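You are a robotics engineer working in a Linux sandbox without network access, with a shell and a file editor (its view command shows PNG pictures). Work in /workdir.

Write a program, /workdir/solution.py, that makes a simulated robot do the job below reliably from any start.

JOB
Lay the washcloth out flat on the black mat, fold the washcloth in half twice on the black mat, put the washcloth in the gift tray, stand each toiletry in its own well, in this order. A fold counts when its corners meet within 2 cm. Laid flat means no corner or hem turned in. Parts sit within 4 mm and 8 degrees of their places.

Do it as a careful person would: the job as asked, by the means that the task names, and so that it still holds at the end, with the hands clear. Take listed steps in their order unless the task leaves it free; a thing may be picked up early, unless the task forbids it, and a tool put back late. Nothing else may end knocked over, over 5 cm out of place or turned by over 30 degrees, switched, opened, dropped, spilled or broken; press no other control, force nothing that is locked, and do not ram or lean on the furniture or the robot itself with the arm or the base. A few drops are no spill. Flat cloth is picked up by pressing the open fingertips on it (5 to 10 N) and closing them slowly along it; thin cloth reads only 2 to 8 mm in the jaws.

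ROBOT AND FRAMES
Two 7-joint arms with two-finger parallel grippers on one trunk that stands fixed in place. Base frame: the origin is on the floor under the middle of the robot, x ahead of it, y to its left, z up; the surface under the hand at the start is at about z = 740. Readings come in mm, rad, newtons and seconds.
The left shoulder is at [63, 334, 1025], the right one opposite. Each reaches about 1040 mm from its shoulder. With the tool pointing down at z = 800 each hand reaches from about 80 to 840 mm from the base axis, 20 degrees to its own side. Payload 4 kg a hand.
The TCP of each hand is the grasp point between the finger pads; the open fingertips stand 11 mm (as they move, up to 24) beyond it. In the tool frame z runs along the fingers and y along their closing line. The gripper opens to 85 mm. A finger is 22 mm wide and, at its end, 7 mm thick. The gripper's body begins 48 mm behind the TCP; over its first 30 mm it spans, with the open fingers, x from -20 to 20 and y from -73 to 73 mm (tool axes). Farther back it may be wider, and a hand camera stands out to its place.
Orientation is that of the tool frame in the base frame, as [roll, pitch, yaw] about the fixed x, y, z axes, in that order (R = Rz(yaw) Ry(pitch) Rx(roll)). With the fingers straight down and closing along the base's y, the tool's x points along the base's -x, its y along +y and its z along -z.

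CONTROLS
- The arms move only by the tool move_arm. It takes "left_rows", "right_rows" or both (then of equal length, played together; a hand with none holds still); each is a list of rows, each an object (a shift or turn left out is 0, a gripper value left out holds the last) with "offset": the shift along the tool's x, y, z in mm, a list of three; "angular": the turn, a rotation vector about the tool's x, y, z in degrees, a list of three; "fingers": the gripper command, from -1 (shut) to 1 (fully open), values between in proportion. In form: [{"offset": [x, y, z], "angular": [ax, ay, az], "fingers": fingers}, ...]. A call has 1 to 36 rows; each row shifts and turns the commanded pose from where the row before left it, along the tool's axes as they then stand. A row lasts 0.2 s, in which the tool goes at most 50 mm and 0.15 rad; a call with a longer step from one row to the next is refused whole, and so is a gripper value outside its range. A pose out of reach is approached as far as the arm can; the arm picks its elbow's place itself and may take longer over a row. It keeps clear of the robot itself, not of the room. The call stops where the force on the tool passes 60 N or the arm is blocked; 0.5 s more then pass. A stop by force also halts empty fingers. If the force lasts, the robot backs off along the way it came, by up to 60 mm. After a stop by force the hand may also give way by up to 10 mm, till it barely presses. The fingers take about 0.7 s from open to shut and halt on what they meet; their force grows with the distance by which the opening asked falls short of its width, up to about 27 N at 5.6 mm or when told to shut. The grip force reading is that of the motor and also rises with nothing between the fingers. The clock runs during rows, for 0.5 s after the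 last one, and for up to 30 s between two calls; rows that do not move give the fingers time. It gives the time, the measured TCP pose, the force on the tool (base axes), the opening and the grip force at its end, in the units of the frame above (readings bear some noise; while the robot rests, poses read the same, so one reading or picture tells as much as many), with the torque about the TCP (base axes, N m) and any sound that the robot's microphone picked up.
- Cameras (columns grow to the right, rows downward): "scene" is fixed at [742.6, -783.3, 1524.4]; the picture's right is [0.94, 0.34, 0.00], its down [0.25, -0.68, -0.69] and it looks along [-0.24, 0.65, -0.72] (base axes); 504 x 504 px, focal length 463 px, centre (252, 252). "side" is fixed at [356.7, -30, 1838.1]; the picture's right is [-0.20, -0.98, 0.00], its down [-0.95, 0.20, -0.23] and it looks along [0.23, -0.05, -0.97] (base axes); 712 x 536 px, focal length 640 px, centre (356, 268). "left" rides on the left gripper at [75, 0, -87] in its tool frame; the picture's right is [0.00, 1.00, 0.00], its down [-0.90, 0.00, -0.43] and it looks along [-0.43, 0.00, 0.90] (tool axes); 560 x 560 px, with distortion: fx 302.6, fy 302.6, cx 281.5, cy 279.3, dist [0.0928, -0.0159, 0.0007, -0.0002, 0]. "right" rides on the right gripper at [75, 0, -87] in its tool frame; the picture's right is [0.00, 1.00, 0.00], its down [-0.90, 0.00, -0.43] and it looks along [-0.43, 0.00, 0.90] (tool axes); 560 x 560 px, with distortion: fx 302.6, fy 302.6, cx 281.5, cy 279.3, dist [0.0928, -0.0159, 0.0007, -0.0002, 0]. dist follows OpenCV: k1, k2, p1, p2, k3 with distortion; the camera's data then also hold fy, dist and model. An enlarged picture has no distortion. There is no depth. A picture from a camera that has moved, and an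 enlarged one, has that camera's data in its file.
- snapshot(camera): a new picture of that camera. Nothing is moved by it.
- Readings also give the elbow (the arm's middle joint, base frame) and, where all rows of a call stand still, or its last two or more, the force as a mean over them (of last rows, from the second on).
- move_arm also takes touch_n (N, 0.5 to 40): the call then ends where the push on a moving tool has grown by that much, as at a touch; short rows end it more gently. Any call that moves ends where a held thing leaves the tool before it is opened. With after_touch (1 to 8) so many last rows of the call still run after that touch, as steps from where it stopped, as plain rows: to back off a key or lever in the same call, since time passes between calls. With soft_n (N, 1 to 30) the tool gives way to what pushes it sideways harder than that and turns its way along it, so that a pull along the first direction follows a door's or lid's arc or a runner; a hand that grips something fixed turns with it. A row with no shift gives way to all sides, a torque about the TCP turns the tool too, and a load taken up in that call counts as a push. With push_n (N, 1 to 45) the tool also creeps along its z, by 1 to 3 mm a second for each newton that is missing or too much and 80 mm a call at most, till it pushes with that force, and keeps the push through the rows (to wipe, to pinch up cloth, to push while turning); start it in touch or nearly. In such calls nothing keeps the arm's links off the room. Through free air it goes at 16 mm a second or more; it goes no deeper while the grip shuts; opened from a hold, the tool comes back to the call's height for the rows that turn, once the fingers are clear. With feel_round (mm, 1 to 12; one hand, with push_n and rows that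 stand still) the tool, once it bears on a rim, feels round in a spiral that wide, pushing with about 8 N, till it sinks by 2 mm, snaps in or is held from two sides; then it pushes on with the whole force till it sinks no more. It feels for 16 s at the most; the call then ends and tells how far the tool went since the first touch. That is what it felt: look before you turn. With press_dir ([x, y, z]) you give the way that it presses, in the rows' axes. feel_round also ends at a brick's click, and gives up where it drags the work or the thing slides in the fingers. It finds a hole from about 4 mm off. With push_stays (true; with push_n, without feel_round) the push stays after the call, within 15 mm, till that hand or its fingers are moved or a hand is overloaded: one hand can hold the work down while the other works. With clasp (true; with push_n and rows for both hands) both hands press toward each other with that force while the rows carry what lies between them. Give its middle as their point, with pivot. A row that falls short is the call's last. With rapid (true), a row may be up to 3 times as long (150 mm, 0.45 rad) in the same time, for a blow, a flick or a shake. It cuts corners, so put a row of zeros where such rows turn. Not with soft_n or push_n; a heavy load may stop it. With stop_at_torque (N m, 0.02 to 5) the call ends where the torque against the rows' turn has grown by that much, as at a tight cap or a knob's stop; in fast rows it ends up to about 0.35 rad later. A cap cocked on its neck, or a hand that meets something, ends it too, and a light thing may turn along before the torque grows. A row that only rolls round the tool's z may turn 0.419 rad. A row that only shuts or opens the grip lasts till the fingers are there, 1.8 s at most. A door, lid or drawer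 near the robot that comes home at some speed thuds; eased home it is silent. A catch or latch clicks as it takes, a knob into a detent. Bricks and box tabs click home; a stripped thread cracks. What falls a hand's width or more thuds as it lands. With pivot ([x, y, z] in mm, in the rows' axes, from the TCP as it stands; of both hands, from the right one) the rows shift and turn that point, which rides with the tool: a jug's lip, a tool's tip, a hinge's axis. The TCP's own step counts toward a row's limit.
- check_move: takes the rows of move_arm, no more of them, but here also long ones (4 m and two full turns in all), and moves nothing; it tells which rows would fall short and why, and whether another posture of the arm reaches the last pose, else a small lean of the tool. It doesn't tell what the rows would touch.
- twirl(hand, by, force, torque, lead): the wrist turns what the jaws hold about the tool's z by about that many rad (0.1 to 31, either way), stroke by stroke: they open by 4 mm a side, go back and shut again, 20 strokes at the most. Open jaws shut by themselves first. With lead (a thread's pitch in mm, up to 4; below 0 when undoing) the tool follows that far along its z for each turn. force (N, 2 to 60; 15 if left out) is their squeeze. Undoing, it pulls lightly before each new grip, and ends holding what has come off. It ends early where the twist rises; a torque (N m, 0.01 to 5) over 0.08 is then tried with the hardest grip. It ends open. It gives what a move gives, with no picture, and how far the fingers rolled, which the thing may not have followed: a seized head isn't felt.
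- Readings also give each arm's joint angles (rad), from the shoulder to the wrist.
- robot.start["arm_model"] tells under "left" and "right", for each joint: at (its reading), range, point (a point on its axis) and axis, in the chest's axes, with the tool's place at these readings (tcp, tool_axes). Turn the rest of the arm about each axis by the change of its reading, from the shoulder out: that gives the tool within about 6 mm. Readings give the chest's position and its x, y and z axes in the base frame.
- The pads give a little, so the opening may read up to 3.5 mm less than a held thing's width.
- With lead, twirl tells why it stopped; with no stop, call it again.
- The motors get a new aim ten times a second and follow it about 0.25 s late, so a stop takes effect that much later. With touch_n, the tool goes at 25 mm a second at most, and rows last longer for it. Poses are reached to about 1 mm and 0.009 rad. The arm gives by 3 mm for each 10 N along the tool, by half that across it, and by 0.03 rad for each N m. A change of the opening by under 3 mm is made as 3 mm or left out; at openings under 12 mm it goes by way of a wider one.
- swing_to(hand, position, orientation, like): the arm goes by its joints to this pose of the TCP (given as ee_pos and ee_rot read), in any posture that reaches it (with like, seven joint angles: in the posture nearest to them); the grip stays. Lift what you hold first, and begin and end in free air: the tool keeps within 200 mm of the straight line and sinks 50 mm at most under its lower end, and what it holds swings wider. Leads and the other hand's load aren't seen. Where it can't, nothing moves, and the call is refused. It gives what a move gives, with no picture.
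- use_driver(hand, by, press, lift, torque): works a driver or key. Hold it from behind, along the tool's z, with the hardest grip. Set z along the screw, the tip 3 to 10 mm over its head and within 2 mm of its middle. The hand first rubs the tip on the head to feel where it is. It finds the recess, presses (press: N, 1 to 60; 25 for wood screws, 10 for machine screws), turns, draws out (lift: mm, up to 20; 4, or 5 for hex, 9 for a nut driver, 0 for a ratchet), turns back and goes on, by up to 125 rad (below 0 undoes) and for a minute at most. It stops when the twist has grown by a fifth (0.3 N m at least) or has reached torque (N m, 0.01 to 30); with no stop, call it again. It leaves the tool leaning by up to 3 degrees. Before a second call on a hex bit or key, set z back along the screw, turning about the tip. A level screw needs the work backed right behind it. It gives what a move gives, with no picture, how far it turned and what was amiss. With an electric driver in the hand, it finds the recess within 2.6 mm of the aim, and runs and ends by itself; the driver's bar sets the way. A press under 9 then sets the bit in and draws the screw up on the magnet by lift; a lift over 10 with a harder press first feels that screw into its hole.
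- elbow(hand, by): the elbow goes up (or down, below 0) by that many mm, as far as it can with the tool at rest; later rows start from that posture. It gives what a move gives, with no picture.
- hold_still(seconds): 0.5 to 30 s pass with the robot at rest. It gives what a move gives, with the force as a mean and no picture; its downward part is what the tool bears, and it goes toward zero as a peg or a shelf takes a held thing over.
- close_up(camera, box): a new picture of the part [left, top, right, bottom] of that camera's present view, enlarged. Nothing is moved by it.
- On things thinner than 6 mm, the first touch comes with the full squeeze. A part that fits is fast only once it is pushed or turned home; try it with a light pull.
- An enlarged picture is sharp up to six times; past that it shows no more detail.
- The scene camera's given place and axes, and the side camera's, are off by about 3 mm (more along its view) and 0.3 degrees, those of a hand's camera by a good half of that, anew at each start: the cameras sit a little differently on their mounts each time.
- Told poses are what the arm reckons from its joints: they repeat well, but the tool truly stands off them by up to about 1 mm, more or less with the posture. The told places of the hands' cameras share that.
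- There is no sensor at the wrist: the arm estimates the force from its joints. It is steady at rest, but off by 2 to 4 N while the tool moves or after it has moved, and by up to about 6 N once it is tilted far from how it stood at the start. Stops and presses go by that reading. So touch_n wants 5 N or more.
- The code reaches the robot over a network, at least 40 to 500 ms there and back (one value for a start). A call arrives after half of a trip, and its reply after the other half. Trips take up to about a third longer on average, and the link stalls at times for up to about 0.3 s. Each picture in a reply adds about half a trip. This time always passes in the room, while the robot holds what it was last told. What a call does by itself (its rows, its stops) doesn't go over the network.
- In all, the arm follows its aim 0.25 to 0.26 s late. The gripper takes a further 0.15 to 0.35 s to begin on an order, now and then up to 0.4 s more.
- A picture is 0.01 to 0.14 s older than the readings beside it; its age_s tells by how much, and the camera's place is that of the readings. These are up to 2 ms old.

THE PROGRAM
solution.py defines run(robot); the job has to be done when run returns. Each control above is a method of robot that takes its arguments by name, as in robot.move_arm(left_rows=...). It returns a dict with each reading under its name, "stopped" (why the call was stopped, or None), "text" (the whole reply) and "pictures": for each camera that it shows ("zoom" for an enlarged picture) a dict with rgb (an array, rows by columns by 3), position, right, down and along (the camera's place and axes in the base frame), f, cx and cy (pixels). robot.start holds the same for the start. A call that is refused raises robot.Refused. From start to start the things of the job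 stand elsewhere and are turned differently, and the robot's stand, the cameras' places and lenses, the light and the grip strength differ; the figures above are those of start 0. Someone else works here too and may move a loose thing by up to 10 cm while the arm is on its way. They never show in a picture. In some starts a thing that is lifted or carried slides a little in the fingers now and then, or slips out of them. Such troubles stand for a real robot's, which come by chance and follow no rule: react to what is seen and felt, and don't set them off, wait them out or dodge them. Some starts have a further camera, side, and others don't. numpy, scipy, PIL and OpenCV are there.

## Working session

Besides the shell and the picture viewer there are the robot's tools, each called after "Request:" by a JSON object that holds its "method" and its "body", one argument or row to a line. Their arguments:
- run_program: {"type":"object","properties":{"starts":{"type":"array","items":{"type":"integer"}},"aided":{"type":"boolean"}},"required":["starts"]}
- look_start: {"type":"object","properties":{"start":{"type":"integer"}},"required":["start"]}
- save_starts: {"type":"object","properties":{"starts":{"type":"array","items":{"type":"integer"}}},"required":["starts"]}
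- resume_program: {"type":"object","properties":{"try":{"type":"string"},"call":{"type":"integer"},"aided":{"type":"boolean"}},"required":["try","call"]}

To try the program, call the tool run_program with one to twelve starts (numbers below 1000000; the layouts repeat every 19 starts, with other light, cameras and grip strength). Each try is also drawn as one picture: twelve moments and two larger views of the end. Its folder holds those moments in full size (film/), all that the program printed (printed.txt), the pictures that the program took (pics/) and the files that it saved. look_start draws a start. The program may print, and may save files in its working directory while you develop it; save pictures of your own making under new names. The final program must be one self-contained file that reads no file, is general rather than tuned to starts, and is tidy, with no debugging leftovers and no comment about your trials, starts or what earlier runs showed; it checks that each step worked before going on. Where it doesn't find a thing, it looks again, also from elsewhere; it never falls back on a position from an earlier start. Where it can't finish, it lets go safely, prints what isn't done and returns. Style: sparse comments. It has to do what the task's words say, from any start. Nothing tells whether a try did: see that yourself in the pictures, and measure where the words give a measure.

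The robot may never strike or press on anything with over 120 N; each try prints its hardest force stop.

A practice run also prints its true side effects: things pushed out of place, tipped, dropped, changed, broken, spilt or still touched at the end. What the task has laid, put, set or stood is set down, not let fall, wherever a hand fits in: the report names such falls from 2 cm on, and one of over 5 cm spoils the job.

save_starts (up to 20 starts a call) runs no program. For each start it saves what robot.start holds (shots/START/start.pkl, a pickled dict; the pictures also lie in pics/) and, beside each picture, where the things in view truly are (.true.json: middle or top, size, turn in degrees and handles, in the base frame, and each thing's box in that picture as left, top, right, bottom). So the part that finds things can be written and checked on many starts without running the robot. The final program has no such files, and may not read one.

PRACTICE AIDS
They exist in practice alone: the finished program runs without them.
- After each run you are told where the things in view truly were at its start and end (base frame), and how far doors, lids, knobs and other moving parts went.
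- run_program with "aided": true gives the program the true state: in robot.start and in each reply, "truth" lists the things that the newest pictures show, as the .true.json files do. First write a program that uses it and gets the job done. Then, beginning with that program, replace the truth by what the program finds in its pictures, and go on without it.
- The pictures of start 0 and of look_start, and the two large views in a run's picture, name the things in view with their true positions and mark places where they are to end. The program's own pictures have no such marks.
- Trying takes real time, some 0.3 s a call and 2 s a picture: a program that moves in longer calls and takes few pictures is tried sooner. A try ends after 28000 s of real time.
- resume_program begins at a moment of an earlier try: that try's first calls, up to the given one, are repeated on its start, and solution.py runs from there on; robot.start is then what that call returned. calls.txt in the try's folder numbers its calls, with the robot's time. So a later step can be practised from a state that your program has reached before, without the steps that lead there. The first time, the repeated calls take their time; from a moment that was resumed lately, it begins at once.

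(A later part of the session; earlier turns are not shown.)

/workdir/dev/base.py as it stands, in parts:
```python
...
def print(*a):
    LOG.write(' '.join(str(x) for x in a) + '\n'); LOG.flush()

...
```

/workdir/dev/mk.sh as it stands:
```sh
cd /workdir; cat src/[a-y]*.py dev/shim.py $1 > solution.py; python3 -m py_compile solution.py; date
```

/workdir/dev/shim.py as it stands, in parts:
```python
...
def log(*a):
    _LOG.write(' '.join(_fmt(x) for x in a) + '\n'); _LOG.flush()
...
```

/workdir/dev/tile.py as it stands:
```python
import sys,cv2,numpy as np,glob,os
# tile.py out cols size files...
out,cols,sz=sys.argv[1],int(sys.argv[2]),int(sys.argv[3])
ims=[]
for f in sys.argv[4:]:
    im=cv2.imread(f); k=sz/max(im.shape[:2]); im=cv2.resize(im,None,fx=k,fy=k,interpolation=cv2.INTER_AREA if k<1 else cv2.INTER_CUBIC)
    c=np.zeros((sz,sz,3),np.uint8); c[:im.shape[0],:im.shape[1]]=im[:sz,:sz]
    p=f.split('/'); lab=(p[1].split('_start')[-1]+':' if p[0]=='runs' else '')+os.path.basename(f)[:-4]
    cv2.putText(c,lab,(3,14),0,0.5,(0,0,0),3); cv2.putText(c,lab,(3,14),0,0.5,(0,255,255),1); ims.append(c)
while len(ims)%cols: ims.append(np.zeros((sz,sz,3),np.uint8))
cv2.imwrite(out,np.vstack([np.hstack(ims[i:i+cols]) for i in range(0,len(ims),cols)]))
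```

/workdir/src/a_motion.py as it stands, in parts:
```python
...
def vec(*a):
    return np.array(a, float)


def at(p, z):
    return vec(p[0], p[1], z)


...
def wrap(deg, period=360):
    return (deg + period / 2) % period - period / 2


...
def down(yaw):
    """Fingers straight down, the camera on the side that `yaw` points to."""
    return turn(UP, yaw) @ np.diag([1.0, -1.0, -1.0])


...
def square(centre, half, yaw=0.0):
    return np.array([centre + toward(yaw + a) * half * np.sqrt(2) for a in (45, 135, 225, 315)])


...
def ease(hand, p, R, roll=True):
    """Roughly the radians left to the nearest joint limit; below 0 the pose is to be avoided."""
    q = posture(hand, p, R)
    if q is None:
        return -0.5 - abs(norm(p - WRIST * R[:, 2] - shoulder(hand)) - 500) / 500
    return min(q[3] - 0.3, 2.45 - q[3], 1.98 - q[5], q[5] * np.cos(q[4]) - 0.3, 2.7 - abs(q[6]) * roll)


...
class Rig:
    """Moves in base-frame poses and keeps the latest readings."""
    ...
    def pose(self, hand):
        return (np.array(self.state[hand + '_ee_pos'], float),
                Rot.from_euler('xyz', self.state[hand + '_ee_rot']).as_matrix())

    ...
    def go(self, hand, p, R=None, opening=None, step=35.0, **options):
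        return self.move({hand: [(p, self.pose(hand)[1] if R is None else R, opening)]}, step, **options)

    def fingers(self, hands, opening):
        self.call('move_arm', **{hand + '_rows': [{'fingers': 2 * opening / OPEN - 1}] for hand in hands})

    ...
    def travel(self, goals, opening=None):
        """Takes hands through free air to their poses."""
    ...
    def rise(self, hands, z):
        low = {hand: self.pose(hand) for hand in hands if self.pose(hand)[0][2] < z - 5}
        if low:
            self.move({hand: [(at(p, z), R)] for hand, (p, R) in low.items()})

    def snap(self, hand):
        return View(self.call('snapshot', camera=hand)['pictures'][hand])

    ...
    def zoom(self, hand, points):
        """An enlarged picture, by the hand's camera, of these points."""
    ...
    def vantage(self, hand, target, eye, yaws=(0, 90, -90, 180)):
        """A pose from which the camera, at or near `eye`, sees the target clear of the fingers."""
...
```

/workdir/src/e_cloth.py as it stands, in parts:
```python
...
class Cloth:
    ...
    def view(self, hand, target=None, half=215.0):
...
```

View /workdir/dev/v.png

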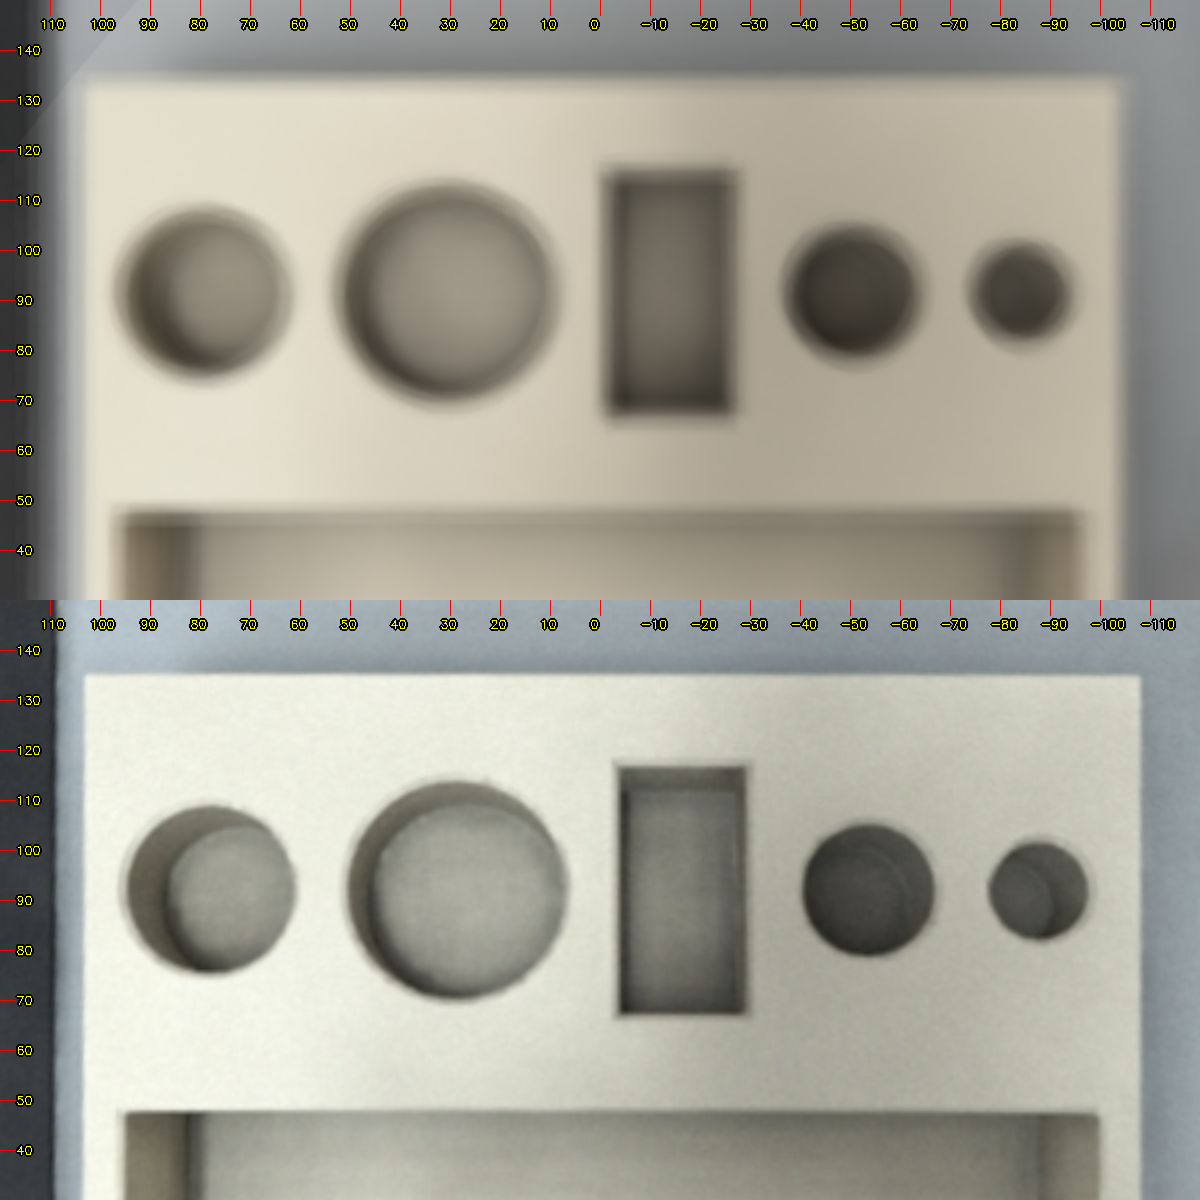

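```bash
cd /workdir && cat > dev/e10.py <<'EOF'
import pickle
def run(robot):
    rig = Rig(robot); h = 'right'; D = []
    TT = {t['name']: t for t in rig.state['truth'] if 'centre' in t}
    T = np.array(TT['gift tray']['centre'])
    def keep(tag, view):
        D.append(dict(tag=tag, n=_N[0], pose=rig.pose(h), origin=view.origin, axes=view.axes, q=rig.state['right_joint angles'], truth=rig.state['truth']))
        pickle.dump(D, open('d.pkl', 'wb'))
        TT.update({t['name']: t for t in rig.state['truth'] if 'centre' in t})
    rig.travel({'left': (vec(400, 450, 1000), rig.pose('left')[1]), h: rig.vantage(h, T + vec(50, -150, 0), T + vec(0, -150, 480), (0,))}, 85)
    keep('survey', rig.snap(h))
    for yaw in (90, 0, -90):
        p = at(T + vec(91.5, 0, 0), 776 + 100)
        rig.travel({h: (p, down(yaw))}, 85); log('EASE', ease(h, p, down(yaw)))
        keep('cal', rig.snap(h))
    for name, y, height, grip in (('toner bottle', 79.5, 90, 12), ('cream jar', 30.5, 40, -5), ('soap carton', -14.5, 50, 3), ('serum bottle', -51, 76, 12), ('balm stick', -85, 62, 12)):
        c = np.array(TT[name]['centre']); top = 740 + height
        yaw = -90 + wrap(TT[name]['yaw'] + 90, 180) if name == 'soap carton' else -90
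        rig.travel({h: (at(c, 900), down(yaw))}, 70)
        rig.go(h, at(c, top + 100))
        keep(name, rig.zoom(h, square(at(c, top - 15), 60)))
        c = np.array(TT[name]['centre'])
        yaw = -90 + wrap(TT[name]['yaw'] + 90, 180) if name == 'soap carton' else -90
        wide = TT[name]['size'][1] + 18
        rig.go(h, at(c, top + 60), down(yaw), wide)
        rig.go(h, at(c, top - grip), step=20)
        rig.fingers([h], 0)
        hang = height - grip
        rig.go(h, at(c, 860 + hang))
        well = np.array(TT['gift tray']['centre']) + vec(91.5, y, 0)
        rig.go(h, at(well, 860 + hang), down(-90))
        rig.go(h, at(well, 782 + hang), down(-90))
        keep('held', rig.zoom(h, square(at(well, 790), 50))); log('HELD', str(TT[name]), well)
        rig.go(h, at(well, 750 + hang), down(-90), touch_n=7)
        keep('in', rig.zoom(h, square(at(well, 790), 50))); log('IN', str(TT[name]))
        rig.fingers([h], wide); rig.rise([h], 900)
    keep('end', rig.snap(h))
    log('TRUTH', str([t for t in rig.state['truth']]))
EOF
sh dev/mk.sh dev/e10.py
```

```text
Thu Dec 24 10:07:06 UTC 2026
```

Request:
{"method": "run_program", "body": {
  "starts": [0,4,8,9,12,17],
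  "aided": true
}}

```text
start 0: the program ran to its end; ended at 135 s after 81 calls; force stops 0; side effects: none; picture: runs/015_start0/film.png
truly, at the start (base frame, mm): washcloth middle [533.0, 50.0, 768.0], its own corners [[538.0, 116.0, 749.0], [492.0, 31.0, 745.0], [572.0, -81.0, 745.0], [579.0, 120.0, 745.0]], 29% lying open; gift tray top [486.0, -240.0, 746.0], turned -90.0 degrees; toner bottle middle [477.0, -466.0, 785.0], turned 88.0 degrees; cream jar middle [679.0, -408.0, 760.0], turned 4.0 degrees; soap carton middle [774.0, -454.0, 765.0], turned -64.0 degrees; serum bottle middle [480.0, -380.0, 778.0], turned -102.0 degrees; balm stick middle [390.0, -376.0, 771.0], turned -16.0 degrees; purple colour pan middle [496.0, -570.0, 744.0], turned -103.0 degrees; pink colour pan middle [416.0, -570.0, 744.0], turned -96.0 degrees; gold grid middle [646.0, -555.0, 744.0], turned -87.0 degrees; gift tray middle [526.0, -240.0, 758.0], turned -90.0 degrees; blue colour pan middle [476.0, -635.0, 744.0], turned -103.0 degrees; cream colour pan middle [536.0, -635.0, 744.0], turned -81.0 degrees; brown colour pan middle [416.0, -635.0, 744.0], turned -93.0 degrees; palette lid middle [681.0, -770.0, 839.0], turned to 112.0 degrees (shut 0.0, open 112.0); palette case middle [573.0, -770.0, 754.0], turned -90.0 degrees
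truly, at the end (base frame, mm): washcloth middle [533.0, 50.0, 768.0], its own corners [[538.0, 116.0, 749.0], [492.0, 31.0, 745.0], [572.0, -81.0, 745.0], [579.0, 120.0, 745.0]], 29% lying open; gift tray top [486.0, -239.0, 746.0], turned -90.0 degrees; toner bottle middle [618.0, -158.0, 803.0], turned 88.0 degrees; cream jar middle [617.0, -208.0, 778.0], turned 4.0 degrees; soap carton middle [618.0, -254.0, 783.0], turned -90.0 degrees; serum bottle middle [617.0, -289.0, 796.0], turned -102.0 degrees; balm stick middle [618.0, -324.0, 789.0], turned -15.0 degrees; gift tray middle [526.0, -239.0, 758.0], turned -90.0 degrees; gold grid middle [646.0, -555.0, 744.0], turned -87.0 degrees; purple colour pan middle [496.0, -570.0, 744.0], turned -103.0 degrees; leaflet middle [898.0, -168.0, 873.0], turned -88.0 degrees; pink colour pan middle [416.0, -570.0, 744.0], turned -96.0 degrees; cream colour pan middle [536.0, -635.0, 744.0], turned -81.0 degrees; blue colour pan middle [476.0, -635.0, 744.0], turned -103.0 degrees; brown colour pan middle [416.0, -635.0, 744.0], turned -93.0 degrees
truly, parts that move: palette lid turns from 0 (shut) to 112 (open) degrees: 112 at the start, 112 to 112 on the way, 112 at the end

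start 4: the program ran to its end; ended at 123 s after 81 calls; force stops 0; side effects: none; picture: runs/015_start4/film.png
truly, at the start (base frame, mm): washcloth middle [543.0, 120.0, 767.0], its own corners [[548.0, 188.0, 748.0], [500.0, 108.0, 745.0], [576.0, -11.0, 745.0], [590.0, 196.0, 746.0]], 29% lying open; black mat top [601.0, 130.0, 742.0], turned -90.0 degrees; gift tray top [536.0, -190.0, 746.0], turned -90.0 degrees; toner bottle middle [692.0, -367.0, 785.0], turned 46.0 degrees; cream jar middle [582.0, -338.0, 760.0], turned 86.0 degrees; soap carton middle [812.0, -321.0, 765.0], turned 13.0 degrees; serum bottle middle [587.0, -419.0, 778.0], turned 28.0 degrees; balm stick middle [502.0, -416.0, 771.0], turned 26.0 degrees; purple colour pan middle [546.0, -520.0, 744.0], turned -103.0 degrees; pink colour pan middle [466.0, -520.0, 744.0], turned -96.0 degrees; gift tray middle [576.0, -190.0, 758.0], turned -90.0 degrees; blue colour pan middle [526.0, -585.0, 744.0], turned -103.0 degrees; gold grid middle [696.0, -505.0, 744.0], turned -87.0 degrees; brown colour pan middle [466.0, -585.0, 744.0], turned -93.0 degrees; cream colour pan middle [586.0, -585.0, 744.0], turned -81.0 degrees; palette lid middle [731.0, -720.0, 839.0], turned to 112.0 degrees (shut 0.0, open 112.0)
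truly, at the end (base frame, mm): washcloth middle [543.0, 120.0, 767.0], its own corners [[548.0, 188.0, 748.0], [500.0, 108.0, 745.0], [576.0, -11.0, 745.0], [590.0, 196.0, 746.0]], 29% lying open; black mat top [601.0, 130.0, 742.0], turned -90.0 degrees; gift tray top [536.0, -189.0, 746.0], turned -90.0 degrees; toner bottle middle [668.0, -109.0, 803.0], turned 46.0 degrees; cream jar middle [667.0, -159.0, 778.0], turned 86.0 degrees; soap carton middle [812.0, -321.0, 765.0], turned 13.0 degrees; serum bottle middle [667.0, -240.0, 796.0], turned 28.0 degrees; balm stick middle [668.0, -274.0, 789.0], turned 26.0 degrees; gift tray middle [576.0, -189.0, 758.0], turned -90.0 degrees; gold grid middle [696.0, -505.0, 744.0], turned -87.0 degrees; purple colour pan middle [546.0, -520.0, 744.0], turned -103.0 degrees; pink colour pan middle [466.0, -520.0, 744.0], turned -96.0 degrees; cream colour pan middle [586.0, -585.0, 744.0], turned -81.0 degrees; leaflet middle [918.0, -20.0, 873.0], turned -92.0 degrees; blue colour pan middle [526.0, -585.0, 744.0], turned -103.0 degrees; brown colour pan middle [466.0, -585.0, 744.0], turned -93.0 degrees
truly, parts that move: palette lid turns from 0 (shut) to 112 (open) degrees: 112 at the start, 112 to 112 on the way, 112 at the end

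start 8: the program ran to its end; ended at 105 s after 80 calls; force stops 0; side effects: none; picture: runs/015_start8/film.png
truly, at the start (base frame, mm): washcloth middle [484.0, 289.0, 764.0], its own corners [[480.0, 367.0, 747.0], [429.0, 282.0, 745.0], [505.0, 152.0, 745.0], [536.0, 363.0, 747.0]], 32% lying open; black mat top [451.0, 230.0, 742.0], turned -90.0 degrees; gift tray top [386.0, -90.0, 746.0], turned -90.0 degrees; toner bottle middle [467.0, -268.0, 785.0], turned 56.0 degrees; cream jar middle [404.0, -242.0, 760.0], turned -92.0 degrees; soap carton middle [532.0, -282.0, 765.0], turned -87.0 degrees; serum bottle middle [326.0, -232.0, 778.0], turned 111.0 degrees; balm stick middle [258.0, -150.0, 771.0], turned -139.0 degrees; gift tray middle [426.0, -90.0, 758.0], turned -90.0 degrees; gold grid middle [546.0, -405.0, 744.0], turned -87.0 degrees; purple colour pan middle [396.0, -420.0, 744.0], turned -103.0 degrees; leaflet middle [781.0, -19.0, 873.0], turned -81.0 degrees; pink colour pan middle [316.0, -420.0, 744.0], turned -96.0 degrees; cream colour pan middle [436.0, -485.0, 744.0], turned -81.0 degrees; blue colour pan middle [376.0, -485.0, 744.0], turned -103.0 degrees; brown colour pan middle [316.0, -485.0, 744.0], turned -93.0 degrees
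truly, at the end (base frame, mm): washcloth middle [484.0, 289.0, 764.0], its own corners [[480.0, 367.0, 747.0], [429.0, 282.0, 745.0], [505.0, 152.0, 745.0], [536.0, 363.0, 747.0]], 32% lying open; black mat top [451.0, 230.0, 742.0], turned -90.0 degrees; gift tray top [399.0, -76.0, 746.0], turned -90.0 degrees; toner bottle middle [531.0, 4.0, 803.0], turned 56.0 degrees; cream jar middle [395.0, -268.0, 760.0], turned -104.0 degrees; soap carton middle [532.0, -99.0, 787.0], turned -90.0 degrees; serum bottle middle [531.0, -139.0, 814.0], turned 111.0 degrees; balm stick middle [531.0, -161.0, 789.0], turned -139.0 degrees; gift tray middle [439.0, -76.0, 758.0], turned -90.0 degrees; leaflet middle [781.0, -19.0, 873.0], turned -81.0 degrees; gold grid middle [546.0, -405.0, 744.0], turned -87.0 degrees; purple colour pan middle [396.0, -420.0, 744.0], turned -103.0 degrees; pink colour pan middle [316.0, -420.0, 744.0], turned -96.0 degrees; cream colour pan middle [436.0, -485.0, 744.0], turned -81.0 degrees; blue colour pan middle [376.0, -485.0, 744.0], turned -103.0 degrees; brown colour pan middle [316.0, -485.0, 744.0], turned -93.0 degrees

start 9: the program ran to its end; ended at 106 s after 80 calls; force stops 0; side effects: none; picture: runs/015_start9/film.png
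truly, at the start (base frame, mm): washcloth middle [415.0, 148.0, 765.0], its own corners [[424.0, 221.0, 747.0], [366.0, 146.0, 745.0], [422.0, 9.0, 745.0], [471.0, 216.0, 746.0]], 30% lying open; black mat top [401.0, 130.0, 742.0], turned -90.0 degrees; gift tray top [336.0, -190.0, 746.0], turned -90.0 degrees; toner bottle middle [516.0, -361.0, 785.0], turned 14.0 degrees; cream jar middle [597.0, -346.0, 760.0], turned 91.0 degrees; soap carton middle [428.0, -331.0, 765.0], turned 112.0 degrees; serum bottle middle [291.0, -330.0, 778.0], turned 180.0 degrees; balm stick middle [205.0, -227.0, 771.0], turned -97.0 degrees; leaflet middle [739.0, -102.0, 873.0], turned -88.0 degrees; gold grid middle [496.0, -505.0, 744.0], turned -87.0 degrees; purple colour pan middle [346.0, -520.0, 744.0], turned -103.0 degrees; cream colour pan middle [386.0, -585.0, 744.0], turned -81.0 degrees; palette lid middle [531.0, -720.0, 839.0], turned to 112.0 degrees (shut 0.0, open 112.0); blue colour pan middle [326.0, -585.0, 744.0], turned -103.0 degrees; pink colour pan middle [266.0, -520.0, 744.0], turned -96.0 degrees; gift tray middle [376.0, -190.0, 758.0], turned -90.0 degrees
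truly, at the end (base frame, mm): washcloth middle [415.0, 148.0, 765.0], its own corners [[424.0, 221.0, 747.0], [366.0, 146.0, 745.0], [422.0, 9.0, 745.0], [471.0, 216.0, 746.0]], 30% lying open; black mat top [401.0, 130.0, 742.0], turned -90.0 degrees; gift tray top [336.0, -190.0, 746.0], turned -90.0 degrees; toner bottle middle [468.0, -110.0, 803.0], turned 14.0 degrees; cream jar middle [467.0, -159.0, 778.0], turned 95.0 degrees; soap carton middle [468.0, -204.0, 783.0], turned 90.0 degrees; serum bottle middle [468.0, -242.0, 796.0], turned 180.0 degrees; balm stick middle [205.0, -227.0, 771.0], turned -97.0 degrees; gift tray middle [376.0, -190.0, 758.0], turned -90.0 degrees; gold grid middle [496.0, -505.0, 744.0], turned -87.0 degrees; purple colour pan middle [346.0, -520.0, 744.0], turned -103.0 degrees; leaflet middle [739.0, -102.0, 873.0], turned -88.0 degrees; pink colour pan middle [266.0, -520.0, 744.0], turned -96.0 degrees; cream colour pan middle [386.0, -585.0, 744.0], turned -81.0 degrees; blue colour pan middle [326.0, -585.0, 744.0], turned -103.0 degrees; brown colour pan middle [266.0, -585.0, 744.0], turned -93.0 degrees
truly, parts that move: palette lid turns from 0 (shut) to 112 (open) degrees: 112 at the start, 112 to 112 on the way, 112 at the end

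start 12: the program ran to its end; ended at 123 s after 80 calls; force stops 0; side effects: none; picture: runs/015_start12/film.png
truly, at the start (base frame, mm): washcloth middle [496.0, 231.0, 766.0], its own corners [[491.0, 296.0, 749.0], [452.0, 204.0, 745.0], [568.0, 100.0, 745.0], [510.0, 297.0, 745.0]], 30% lying open; gift tray top [436.0, -90.0, 746.0], turned -90.0 degrees; toner bottle middle [654.0, -234.0, 785.0], turned -76.0 degrees; cream jar middle [342.0, -345.0, 760.0], turned 162.0 degrees; soap carton middle [365.0, -278.0, 765.0], turned 175.0 degrees; serum bottle middle [483.0, -346.0, 778.0], turned -171.0 degrees; balm stick middle [704.0, -277.0, 771.0], turned -173.0 degrees; purple colour pan middle [446.0, -420.0, 744.0], turned -103.0 degrees; pink colour pan middle [366.0, -420.0, 744.0], turned -96.0 degrees; gold grid middle [596.0, -405.0, 744.0], turned -87.0 degrees; cream colour pan middle [486.0, -485.0, 744.0], turned -81.0 degrees; blue colour pan middle [426.0, -485.0, 744.0], turned -103.0 degrees; gift tray middle [476.0, -90.0, 758.0], turned -90.0 degrees; brown colour pan middle [366.0, -485.0, 744.0], turned -93.0 degrees; palette lid middle [631.0, -620.0, 839.0], turned to 112.0 degrees (shut 0.0, open 112.0); leaflet middle [810.0, 90.0, 873.0], turned -103.0 degrees
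truly, at the end (base frame, mm): washcloth middle [496.0, 231.0, 766.0], its own corners [[491.0, 296.0, 749.0], [452.0, 204.0, 745.0], [568.0, 100.0, 745.0], [510.0, 297.0, 745.0]], 30% lying open; gift tray top [435.0, -90.0, 746.0], turned -90.0 degrees; toner bottle middle [566.0, -10.0, 803.0], turned -76.0 degrees; cream jar middle [566.0, -59.0, 778.0], turned 162.0 degrees; soap carton middle [566.0, -105.0, 783.0], turned 90.0 degrees; serum bottle middle [566.0, -140.0, 796.0], turned -171.0 degrees; balm stick middle [566.0, -175.0, 789.0], turned -173.0 degrees; gift tray middle [475.0, -90.0, 758.0], turned -90.0 degrees; gold grid middle [596.0, -405.0, 744.0], turned -87.0 degrees; purple colour pan middle [446.0, -420.0, 744.0], turned -103.0 degrees; pink colour pan middle [366.0, -420.0, 744.0], turned -96.0 degrees; cream colour pan middle [486.0, -485.0, 744.0], turned -81.0 degrees; leaflet middle [810.0, 90.0, 873.0], turned -103.0 degrees; blue colour pan middle [426.0, -485.0, 744.0], turned -103.0 degrees; brown colour pan middle [366.0, -485.0, 744.0], turned -93.0 degrees
truly, parts that move: palette lid turns from 0 (shut) to 112 (open) degrees: 112 at the start, 112 to 112 on the way, 112 at the end

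start 17: the program ran to its end; ended at 109 s after 80 calls; force stops 0; side effects: none; picture: runs/015_start17/film.png
truly, at the start (base frame, mm): washcloth middle [471.0, 199.0, 765.0], its own corners [[484.0, 272.0, 747.0], [421.0, 198.0, 745.0], [475.0, 59.0, 745.0], [526.0, 265.0, 745.0]], 30% lying open; black mat top [451.0, 180.0, 742.0], turned -90.0 degrees; gift tray top [386.0, -140.0, 746.0], turned -90.0 degrees; toner bottle middle [611.0, -224.0, 785.0], turned 88.0 degrees; cream jar middle [655.0, -354.0, 760.0], turned -11.0 degrees; soap carton middle [311.0, -393.0, 765.0], turned 78.0 degrees; serum bottle middle [584.0, -332.0, 778.0], turned -8.0 degrees; balm stick middle [323.0, -301.0, 771.0], turned -100.0 degrees; leaflet middle [750.0, 51.0, 873.0], turned -95.0 degrees; gift tray middle [426.0, -140.0, 758.0], turned -90.0 degrees; purple colour pan middle [396.0, -470.0, 744.0], turned -103.0 degrees; gold grid middle [546.0, -455.0, 744.0], turned -87.0 degrees; pink colour pan middle [316.0, -470.0, 744.0], turned -96.0 degrees; cream colour pan middle [436.0, -535.0, 744.0], turned -81.0 degrees; blue colour pan middle [376.0, -535.0, 744.0], turned -103.0 degrees; brown colour pan middle [316.0, -535.0, 744.0], turned -93.0 degrees
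truly, at the end (base frame, mm): washcloth middle [471.0, 199.0, 765.0], its own corners [[484.0, 272.0, 747.0], [421.0, 198.0, 745.0], [475.0, 59.0, 745.0], [526.0, 265.0, 745.0]], 30% lying open; black mat top [451.0, 180.0, 742.0], turned -90.0 degrees; gift tray top [386.0, -140.0, 746.0], turned -90.0 degrees; toner bottle middle [518.0, -61.0, 803.0], turned 88.0 degrees; cream jar middle [518.0, -109.0, 778.0], turned -10.0 degrees; soap carton middle [517.0, -155.0, 783.0], turned 90.0 degrees; serum bottle middle [518.0, -191.0, 796.0], turned -8.0 degrees; balm stick middle [518.0, -224.0, 789.0], turned -99.0 degrees; gift tray middle [426.0, -140.0, 758.0], turned -90.0 degrees; gold grid middle [546.0, -455.0, 744.0], turned -87.0 degrees; purple colour pan middle [396.0, -470.0, 744.0], turned -103.0 degrees; pink colour pan middle [316.0, -470.0, 744.0], turned -96.0 degrees; cream colour pan middle [436.0, -535.0, 744.0], turned -81.0 degrees; leaflet middle [750.0, 51.0, 873.0], turned -95.0 degrees; blue colour pan middle [376.0, -535.0, 744.0], turned -103.0 degrees; brown colour pan middle [316.0, -535.0, 744.0], turned -93.0 degrees
```

```bash
cd /workdir; grep -v -E "^TRUTH" runs/015_start8/log.txt | sed 's/ | C .*//' | cut -c1-200 | sed -n 1,62p; grep -h ">>" runs/015_start{4,9}/log.txt | cut -c1-200 | sort | uniq -c | sort -rn | head -20; python3 - <<'EOF'
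import pickle,numpy as np
from scipy.spatial.transform import Rotation as Rot
np.set_printoptions(precision=2,suppress=True,linewidth=200)
for s in (0,12):
    D=pickle.load(open(f'/workdir/runs/015_start{s}/d.pkl','rb'))
    for d in D:
        p,R=d['pose']; print(s,d['tag'][:6],d['n'],p,R.T@(d['origin']-p), (d['axes']@R)[2]*57.3, (d['axes']@R)[0,[0,2]]*57.3)
EOF
```

```text
#1 move_ t=7.8 r=6 | L [422.7,396.9,999.8] F[-0.8,-1.7,0.5] w85.1 g0 | R [373.0,-240.0,1136.7] F[-0.6,-0.2,-2.0] w85.1 g0
#2 move_ t=10.0 r=8 | L [400.2,450.0,999.6] F[-0.2,-1.3,0.7] w85.1 g0 | R [372.7,-240.4,1135.9] F[-0.1,0.4,-1.5] w85.1 g0
#3 snaps
#4 move_ t=13.6 r=12 | R [517.4,-89.2,877.1] F[-0.8,-1.7,-0.5] w85.1 g0
EASE 0.69
#5 snaps
#6 move_ t=17.2 r=15 | R [517.5,-90.7,875.0] F[0.2,-0.9,-0.8] w85.1 g0
EASE 0.69
#7 snaps
#8 move_ t=20.0 r=18 | R [517.4,-89.3,876.5] F[0.2,-0.7,0.1] w85.1 g0
EASE 0.64
#9 snaps
#10 move_ t=21.7 r=21 | R [467.6,-269.3,900.8] F[0.5,-0.1,-1.9] w70.4 g0
#11 move_ t=22.5 r=22 | R [467.1,-267.4,929.8] F[-2.0,-0.6,1.4] w70.4 g0
#12 close
#13 move_ t=24.0 r=24 | R [466.5,-267.7,889.8] F[0.8,-1.3,-0.7] w50.4 g0
#14 move_ t=25.4 r=25 | R [467.0,-268.2,818.2] F[0.1,-0.5,0.2] w50.4 g0
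#15 move_ t=27.3 r=27 | R [467.4,-268.1,818.3] F[0.4,-0.8,1.0] w31.9 g37
#16 move_ t=28.6 r=29 | R [467.1,-268.4,938.5] F[-1.6,-0.7,-2.6] w31.9 g37
#17 move_ t=30.8 r=31 | R [518.1,-10.4,937.2] F[-2.0,0.0,-1.9] w31.9 g37
#18 move_ t=31.9 r=33 | R [515.9,-10.1,860.3] F[-1.5,-1.5,-1.1] w31.9 g37
#19 close
HELD {'name': 'toner bottle', 'centre': [516.0, -10.0, 827.0], 'size': [32.0, 32.0, 90.0], 'yaw': 56.0, 'tilt': 0, 'foot_top_z': [782.0, 872.0]} [517.5, -10.5, 758.0]
#20 move_ t=34.1 r=37 | R [517.9,-10.6,836.6] F[0.8,-1.1,1.0] w31.9 g37
   >> stopped in row 1 (right hand): the force on the tool changed by as much as was asked
#21 close
IN {'name': 'toner bottle', 'centre': [518.0, -11.0, 803.0], 'size': [32.0, 32.0, 90.0], 'yaw': 56.0, 'tilt': 0, 'foot_top_z': [758.0, 848.0]}
#22 move_ t=35.5 r=40 | R [517.9,-10.6,836.5] F[0.7,-1.3,0.3] w50.4 g0
#23 move_ t=36.5 r=41 | R [518.1,-11.0,899.5] F[0.0,0.0,-1.0] w50.4 g0
#24 move_ t=38.4 r=43 | R [403.1,-242.7,900.2] F[0.2,-0.7,-0.7] w70.4 g0
#25 move_ t=39.2 r=44 | R [404.7,-241.3,879.5] F[1.1,-0.7,-1.5] w70.4 g0
#26 close
#27 move_ t=40.2 r=45 | R [403.3,-242.4,840.3] F[-1.3,0.8,-1.4] w60.5 g0
#28 move_ t=41.4 r=47 | R [405.2,-241.1,792.1] F[-1.5,-0.7,12.2] w63.6 g6
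#29 move_ t=46.9 r=52 | R [404.7,-241.6,786.2] F[-1.1,0.2,4.8] w28.4 g23
#30 move_ t=48.3 r=54 | R [403.6,-242.1,904.0] F[-1.1,1.1,-0.6] w28.4 g23
#31 move_ t=50.4 r=56 | R [518.1,-59.3,904.5] F[-0.5,-0.5,-0.9] w28.4 g23
#32 move_ t=51.6 r=57 | R [517.2,-59.5,827.9] F[0.5,-0.5,0.0] w28.4 g23
#33 close
HELD {'name': 'cream jar', 'centre': [395.0, -268.0, 760.0], 'size': [42.0, 42.0, 40.0], 'yaw': -104.0, 'tilt': 0, 'foot_top_z': [740.0, 780.0]} [517.5, -59.5, 758.0]
#34 move_ t=53.6 r=60 | R [518.0,-59.3,794.9] F[-1.3,-1.6,-0.8] w28.4 g23
#35 close
IN {'name': 'cream jar', 'centre': [395.0, -268.0, 760.0], 'size': [42.0, 42.0, 40.0], 'yaw': -104.0, 'tilt': 0, 'foot_top_z': [740.0, 780.0]}
#36 move_ t=55.0 r=63 | R [518.2,-59.4,795.2] F[-0.6,-1.5,-0.7] w59.6 g0
#37 move_ t=56.4 r=65 | R [517.6,-59.0,900.1] F[-0.7,-1.7,-1.8] w59.6 g0
#38 move_ t=58.7 r=67 | R [531.9,-282.2,899.7] F[-0.4,-0.1,-1.1] w69.5 g0
#39 move_ t=60.2 r=69 | R [532.2,-281.9,890.0] F[-1.0,0.1,0.2] w69.5 g0
#40 close
#41 move_ t=61.8 r=71 | R [531.8,-282.4,850.5] F[-1.8,-2.1,-1.4] w66.0 g0
#42 move_ t=63.1 r=73 | R [531.6,-281.9,786.4] F[0.1,-1.9,-0.3] w65.6 g0
#43 move_ t=65.0 r=75 | R [531.5,-282.0,786.7] F[0.4,-2.2,-0.2] w48.0 g36
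#44 move_ t=66.5 r=78 | R [532.6,-282.4,908.0] F[-0.2,-2.3,-2.2] w48.0 g37
#45 move_ t=68.3 r=80 | R [531.5,-101.7,906.0] F[-2.8,-2.3,-2.6] w48.0 g37
#46 move_ t=69.5 r=82 | R [532.3,-102.4,840.1] F[-3.9,-2.7,17.1] w48.0 g37
#47 close
HELD {'name': 'soap carton', 'centre': [532.0, -102.0, 800.0], 'size': [24.0, 48.0, 50.0], 'yaw': -90.0, 'tilt': 4, 'foot_top_z': [774.0, 826.0]} [531.5, -102.5, 758.0]
#48 move_ t=70.7 r=85
   >> stopped in row 1 (right hand): the force on the tool changed by as much as was asked
#49 close
IN {'name': 'soap carton', 'centre': [533.0, -102.0, 800.0], 'size': [24.0, 48.0, 50.0], 'yaw': -90.0, 'tilt': 4, 'foot_top_z': [774.0, 826.0]}
#50 move_ t=72.0 r=88 | R [531.5,-103.0,839.2] F[0.5,1.1,-0.3] w66.0 g0
#51 move_ t=72.9 r=89 | R [531.8,-103.1,900.2] F[-0.6,-0.8,-1.4] w66.0 g0
      8    >> stopped in row 1 (right hand): the force on the tool changed by as much as was asked
      1    >> right hand out of reach, approached as far as the arm can: row 8 (row 8: joint 4 at its end (1 is at the shoulder); short by 17.0 mm and 0.105 rad)
      1    >> right hand out of reach, approached as far as the arm can: row 3 (row 3: joint 4 at its end (1 is at the shoulder); short by 10.0 mm and 0.0 rad)
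      1    >> right hand out of reach, approached as far as the arm can: row 2 (row 2: joint 4 at its end (1 is at the shoulder); short by 8.0 mm and 0.0 rad)
      1    >> right hand out of reach, approached as far as the arm can: row 1 (row 1: joint 4 at its end (1 is at the shoulder); short by 28.0 mm and 0.0 rad)
      1    >> right hand out of reach, approached as far as the arm can: row 1 (row 1: joint 4 at its end (1 is at the shoulder); short by 25.0 mm and 0.0 rad)
      1    >> right hand out of reach, approached as far as the arm can: row 1 (row 1: joint 4 at its end (1 is at the shoulder); short by 19.0 mm and 0.0 rad)
      1    >> right hand out of reach, approached as far as the arm can: row 1 (row 1: joint 4 at its end (1 is at the shoulder); short by 17.0 mm and 0.105 rad)
      1    >> right hand out of reach, approached as far as the arm can: row 1 (row 1: joint 4 at its end (1 is at the shoulder); short by 13.0 mm and 0.052 rad)
0 survey 3 [ 473.1 -391.5 1136. ] [ 74.28   0.64 -86.48] [-24.62  -0.04  51.74] [-0.12 -0.01]
0 cal 5 [ 619.2 -240.2  876.4] [ 75.12  -1.4  -86.85] [-24.6   -0.01  51.75] [-0.19 -0.09]
0 cal 7 [ 617.3 -239.2  876.7] [ 74.18   0.42 -86.15] [-24.66   0.02  51.72] [-0.03 -0.05]
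0 cal 9 [ 617.2 -240.   875.9] [ 76.87   1.04 -86.14] [-24.74  -0.14  51.69] [-0.11  0.11]
0 toner  12 [ 475.8 -466.   930.1] [ 76.     0.66 -86.4 ] [-24.65  -0.05  51.73] [-0.08  0.02]
0 held 19 [ 617.  -160.4  860.2] [ 75.5    0.72 -86.6 ] [-24.62  -0.1   51.74] [-0.14  0.05]
0 in 21 [ 617.2 -160.1  836.7] [ 75.7    0.53 -86.4 ] [-24.66  -0.02  51.72] [-0.14 -0.04]
0 cream  26 [ 678.5 -408.1  880.5] [ 75.61   0.82 -85.6 ] [-24.6    0.02  51.75] [-0.13 -0.09]
0 held 33 [ 618.4 -209.5  826.7] [ 75.82   1.23 -86.56] [-24.56  -0.04  51.77] [-0.17 -0.03]
0 in 35 [ 617.1 -210.   803.4] [ 75.6   0.8 -86.2] [-24.65  -0.09  51.73] [-0.15  0.03]
0 soap c 41 [ 767.2 -447.9  894.2] [ 75.36   0.97 -85.79] [-24.67  -0.02  51.72] [-0.15 -0.05]
0 held 48 [ 618.4 -253.9  828.7] [ 75.23   1.19 -86.46] [-24.55  -0.03  51.77] [-0.14 -0.04]
0 in 50 [ 617.7 -254.6  805.5] [ 75.47   0.59 -86.15] [-24.64  -0.05  51.73] [-0.13  0.01]
0 serum  55 [ 480.7 -379.3  916. ] [ 76.3    0.37 -86.3 ] [-24.65  -0.03  51.73] [-0.18 -0.05]
0 held 62 [ 617.6 -291.3  846.4] [ 74.8    1.07 -86.4 ] [-24.64   0.01  51.73] [-0.09 -0.05]
0 in 64 [ 617.5 -289.9  821.2] [ 75.7    0.83 -86.4 ] [-24.64  -0.04  51.73] [-0.15 -0.03]
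0 balm s 69 [ 390.9 -376.4  902.4] [ 75.6    0.75 -86.1 ] [-24.62  -0.01  51.74] [-0.14 -0.06]
0 held 76 [ 617.1 -324.7  832.6] [ 75.03   1.27 -86.25] [-24.63  -0.12  51.73] [-0.09  0.09]
0 in 78 [ 618.  -325.1  823.2] [ 75.63   0.57 -86.55] [-24.63  -0.04  51.73] [-0.14 -0.02]
0 end 81 [ 617.3 -323.3  899.1] [ 75.53   0.68 -86.15] [-24.64  -0.05  51.73] [-0.14 -0.01]
12 survey 3 [ 424.8 -239.5 1136.6] [ 75.91  -1.03 -85.96] [-24.58   0.05  51.76] [ 0.03 -0.04]
12 cal 5 [568.6 -90.6 875.7] [ 75.13   0.99 -86.35] [-24.67   0.05  51.72] [-0.16 -0.13]
12 cal 7 [568.  -90.3 876.2] [ 76.07  -0.82 -85.95] [-24.58   0.08  51.76] [ 0.05 -0.06]
12 cal 9 [567.8 -90.  876. ] [ 74.7   -0.88 -86.4 ] [-24.57  -0.2   51.76] [0.07 0.25]
12 toner  12 [ 653.6 -233.5  930.1] [ 74.39  -1.   -86.12] [-24.6   -0.09  51.75] [-0.01  0.1 ]
12 held 19 [567.3 -10.2 860.1] [ 74.2  -0.7 -86.3] [-24.57  -0.06  51.76] [-0.01  0.07]
12 in 21 [567.3  -9.9 836.4] [ 74.7  -0.8 -86.2] [-24.59  -0.06  51.76] [-0.02  0.06]
12 cream  26 [ 342.1 -344.5  879.7] [ 74.26  -0.8  -86.5 ] [-24.58  -0.13  51.76] [-0.01  0.14]
12 held 33 [567.2 -59.4 827.8] [ 74.4   -0.98 -86.  ] [-24.58  -0.03  51.76] [0.05 0.06]
12 in 35 [568.  -59.  803.6] [ 74.67  -0.98 -85.95] [-24.69  -0.07  51.71] [0.05 0.1 ]
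12 soap c 40 [ 364.6 -277.6  889.8] [ 76.02  -0.55 -86.15] [-24.56   0.01  51.77] [-0.01 -0.02]
12 held 47 [ 568.2 -103.7  829.6] [ 74.87  -0.57 -85.85] [-24.59  -0.05  51.76] [0.03 0.07]
12 in 49 [ 566.8 -105.1  806. ] [ 74.34  -0.85 -86.02] [-24.64  -0.07  51.73] [-0.05  0.05]
12 serum  54 [ 483.4 -345.8  916.2] [ 74.85  -1.08 -86.3 ] [-24.57  -0.18  51.76] [-0.05  0.17]
12 held 61 [ 566.  -140.5  845.1] [ 74.62  -1.05 -86.35] [-24.66  -0.14  51.72] [-0.02  0.15]
12 in 63 [ 566.6 -141.   822.3] [ 74.22  -1.   -86.05] [-24.62  -0.05  51.74] [0.01 0.06]
12 balm s 68 [ 704.4 -276.5  902.3] [ 74.33  -0.82 -86.05] [-24.63  -0.07  51.74] [0.05 0.1 ]
12 held 75 [ 566.8 -174.6  831.8] [ 74.64  -0.96 -85.83] [-24.66  -0.05  51.72] [0.06 0.08]
12 in 77 [ 566.7 -174.7  808. ] [ 73.96  -1.42 -86.28] [-24.58  -0.1   51.76] [0.06 0.14]
12 end 80 [ 565.6 -175.2  900.5] [ 74.35  -1.4  -85.68] [-24.59  -0.01  51.76] [0.04 0.03]
```

```bash
cd /workdir && python3 - <<'EOF'
import pickle,numpy as np
for s in (8,):
    D=pickle.load(open(f'/workdir/runs/015_start{s}/d.pkl','rb'))
    for d in D:
        print(s,d['tag'][:6],d['n'],[(t['name'][:4],t['centre'],t.get('yaw')) for t in d['truth'] if 'centre' in t and t['name'] in ('gift tray','cream jar')])
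EOF
sed -n 20,32p runs/015_start8/calls.txt | cut -c1-200; ls runs/015_start8/pics | grep png | tr '\n' ' '; python3 dev/tile.py dev/v.png 5 340 $(ls runs/015_start0/pics/*zoom.png | awk 'NR%3==1') $(ls runs/015_start0/pics/*zoom.png | awk 'NR%3==2')  $(ls runs/015_start8/pics/*zoom.png | awk 'NR%3==1') $(ls runs/015_start17/pics/*zoom.png | awk 'NR%3==1')
```

```text
8 survey 3 [('crea', [404.0, -242.0, 760.0], -92.0), ('gift', [426.0, -90.0, 758.0], -90.0)]
8 cal 5 [('crea', [404.0, -242.0, 760.0], -92.0), ('gift', [426.0, -90.0, 758.0], -90.0)]
8 cal 7 [('crea', [404.0, -242.0, 760.0], -92.0), ('gift', [426.0, -90.0, 758.0], -90.0)]
8 cal 9 [('crea', [404.0, -242.0, 760.0], -92.0), ('gift', [426.0, -90.0, 758.0], -90.0)]
8 toner  12 [('crea', [404.0, -242.0, 760.0], -92.0), ('gift', [426.0, -90.0, 758.0], -90.0)]
8 held 19 [('crea', [404.0, -242.0, 760.0], -92.0), ('gift', [426.0, -90.0, 758.0], -90.0)]
8 in 21 [('crea', [404.0, -242.0, 760.0], -92.0), ('gift', [426.0, -90.0, 758.0], -90.0)]
8 cream  26 [('crea', [404.0, -242.0, 760.0], -92.0), ('gift', [426.0, -90.0, 758.0], -90.0)]
8 held 33 [('crea', [395.0, -268.0, 760.0], -104.0), ('gift', [426.0, -90.0, 758.0], -90.0)]
8 in 35 [('crea', [395.0, -268.0, 760.0], -104.0), ('gift', [426.0, -90.0, 758.0], -90.0)]
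8 soap c 40 [('crea', [395.0, -268.0, 760.0], -104.0), ('gift', [440.0, -88.0, 758.0], -91.0)]
8 held 47 [('crea', [395.0, -268.0, 760.0], -104.0), ('gift', [440.0, -88.0, 758.0], -91.0)]
8 in 49 [('crea', [395.0, -268.0, 760.0], -104.0), ('gift', [440.0, -88.0, 758.0], -91.0)]
8 serum  54 [('crea', [395.0, -268.0, 760.0], -104.0), ('gift', [440.0, -88.0, 758.0], -91.0)]
8 held 61 [('crea', [395.0, -268.0, 760.0], -104.0), ('gift', [440.0, -76.0, 758.0], -90.0)]
8 in 63 [('crea', [395.0, -268.0, 760.0], -104.0), ('gift', [440.0, -76.0, 758.0], -90.0)]
8 balm s 68 [('crea', [395.0, -268.0, 760.0], -104.0), ('gift', [440.0, -76.0, 758.0], -90.0)]
8 held 75 [('crea', [395.0, -268.0, 760.0], -104.0), ('gift', [440.0, -76.0, 758.0], -90.0)]
8 in 77 [('crea', [395.0, -268.0, 760.0], -104.0), ('gift', [439.0, -76.0, 758.0], -90.0)]
8 end 80 [('crea', [395.0, -268.0, 760.0], -104.0), ('gift', [439.0, -76.0, 758.0], -90.0)]
20 34.1 s move_arm
21 34.1 s close_up
22 35.5 s move_arm
23 36.5 s move_arm
24 38.4 s move_arm
25 39.2 s move_arm
26 39.2 s close_up
27 40.2 s move_arm
28 41.4 s move_arm
29 46.9 s move_arm
30 48.3 s move_arm
31 50.4 s move_arm
32 51.6 s move_arm
000_left.png 000_right.png 000_scene.png 000_side.png 004_right.png 007_right.png 009_right.png 012_right.png 015_zoom.png 024_zoom.png 026_zoom.png 032_zoom.png 040_zoom.png 043_zoom.png 049_zoom.png 057_zoom.png 060_zoom.png 065_zoom.png 074_zoom.png 076_zoom.png 082_zoom.png 091_zoom.png 093_zoom.png 097_right.png 
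```

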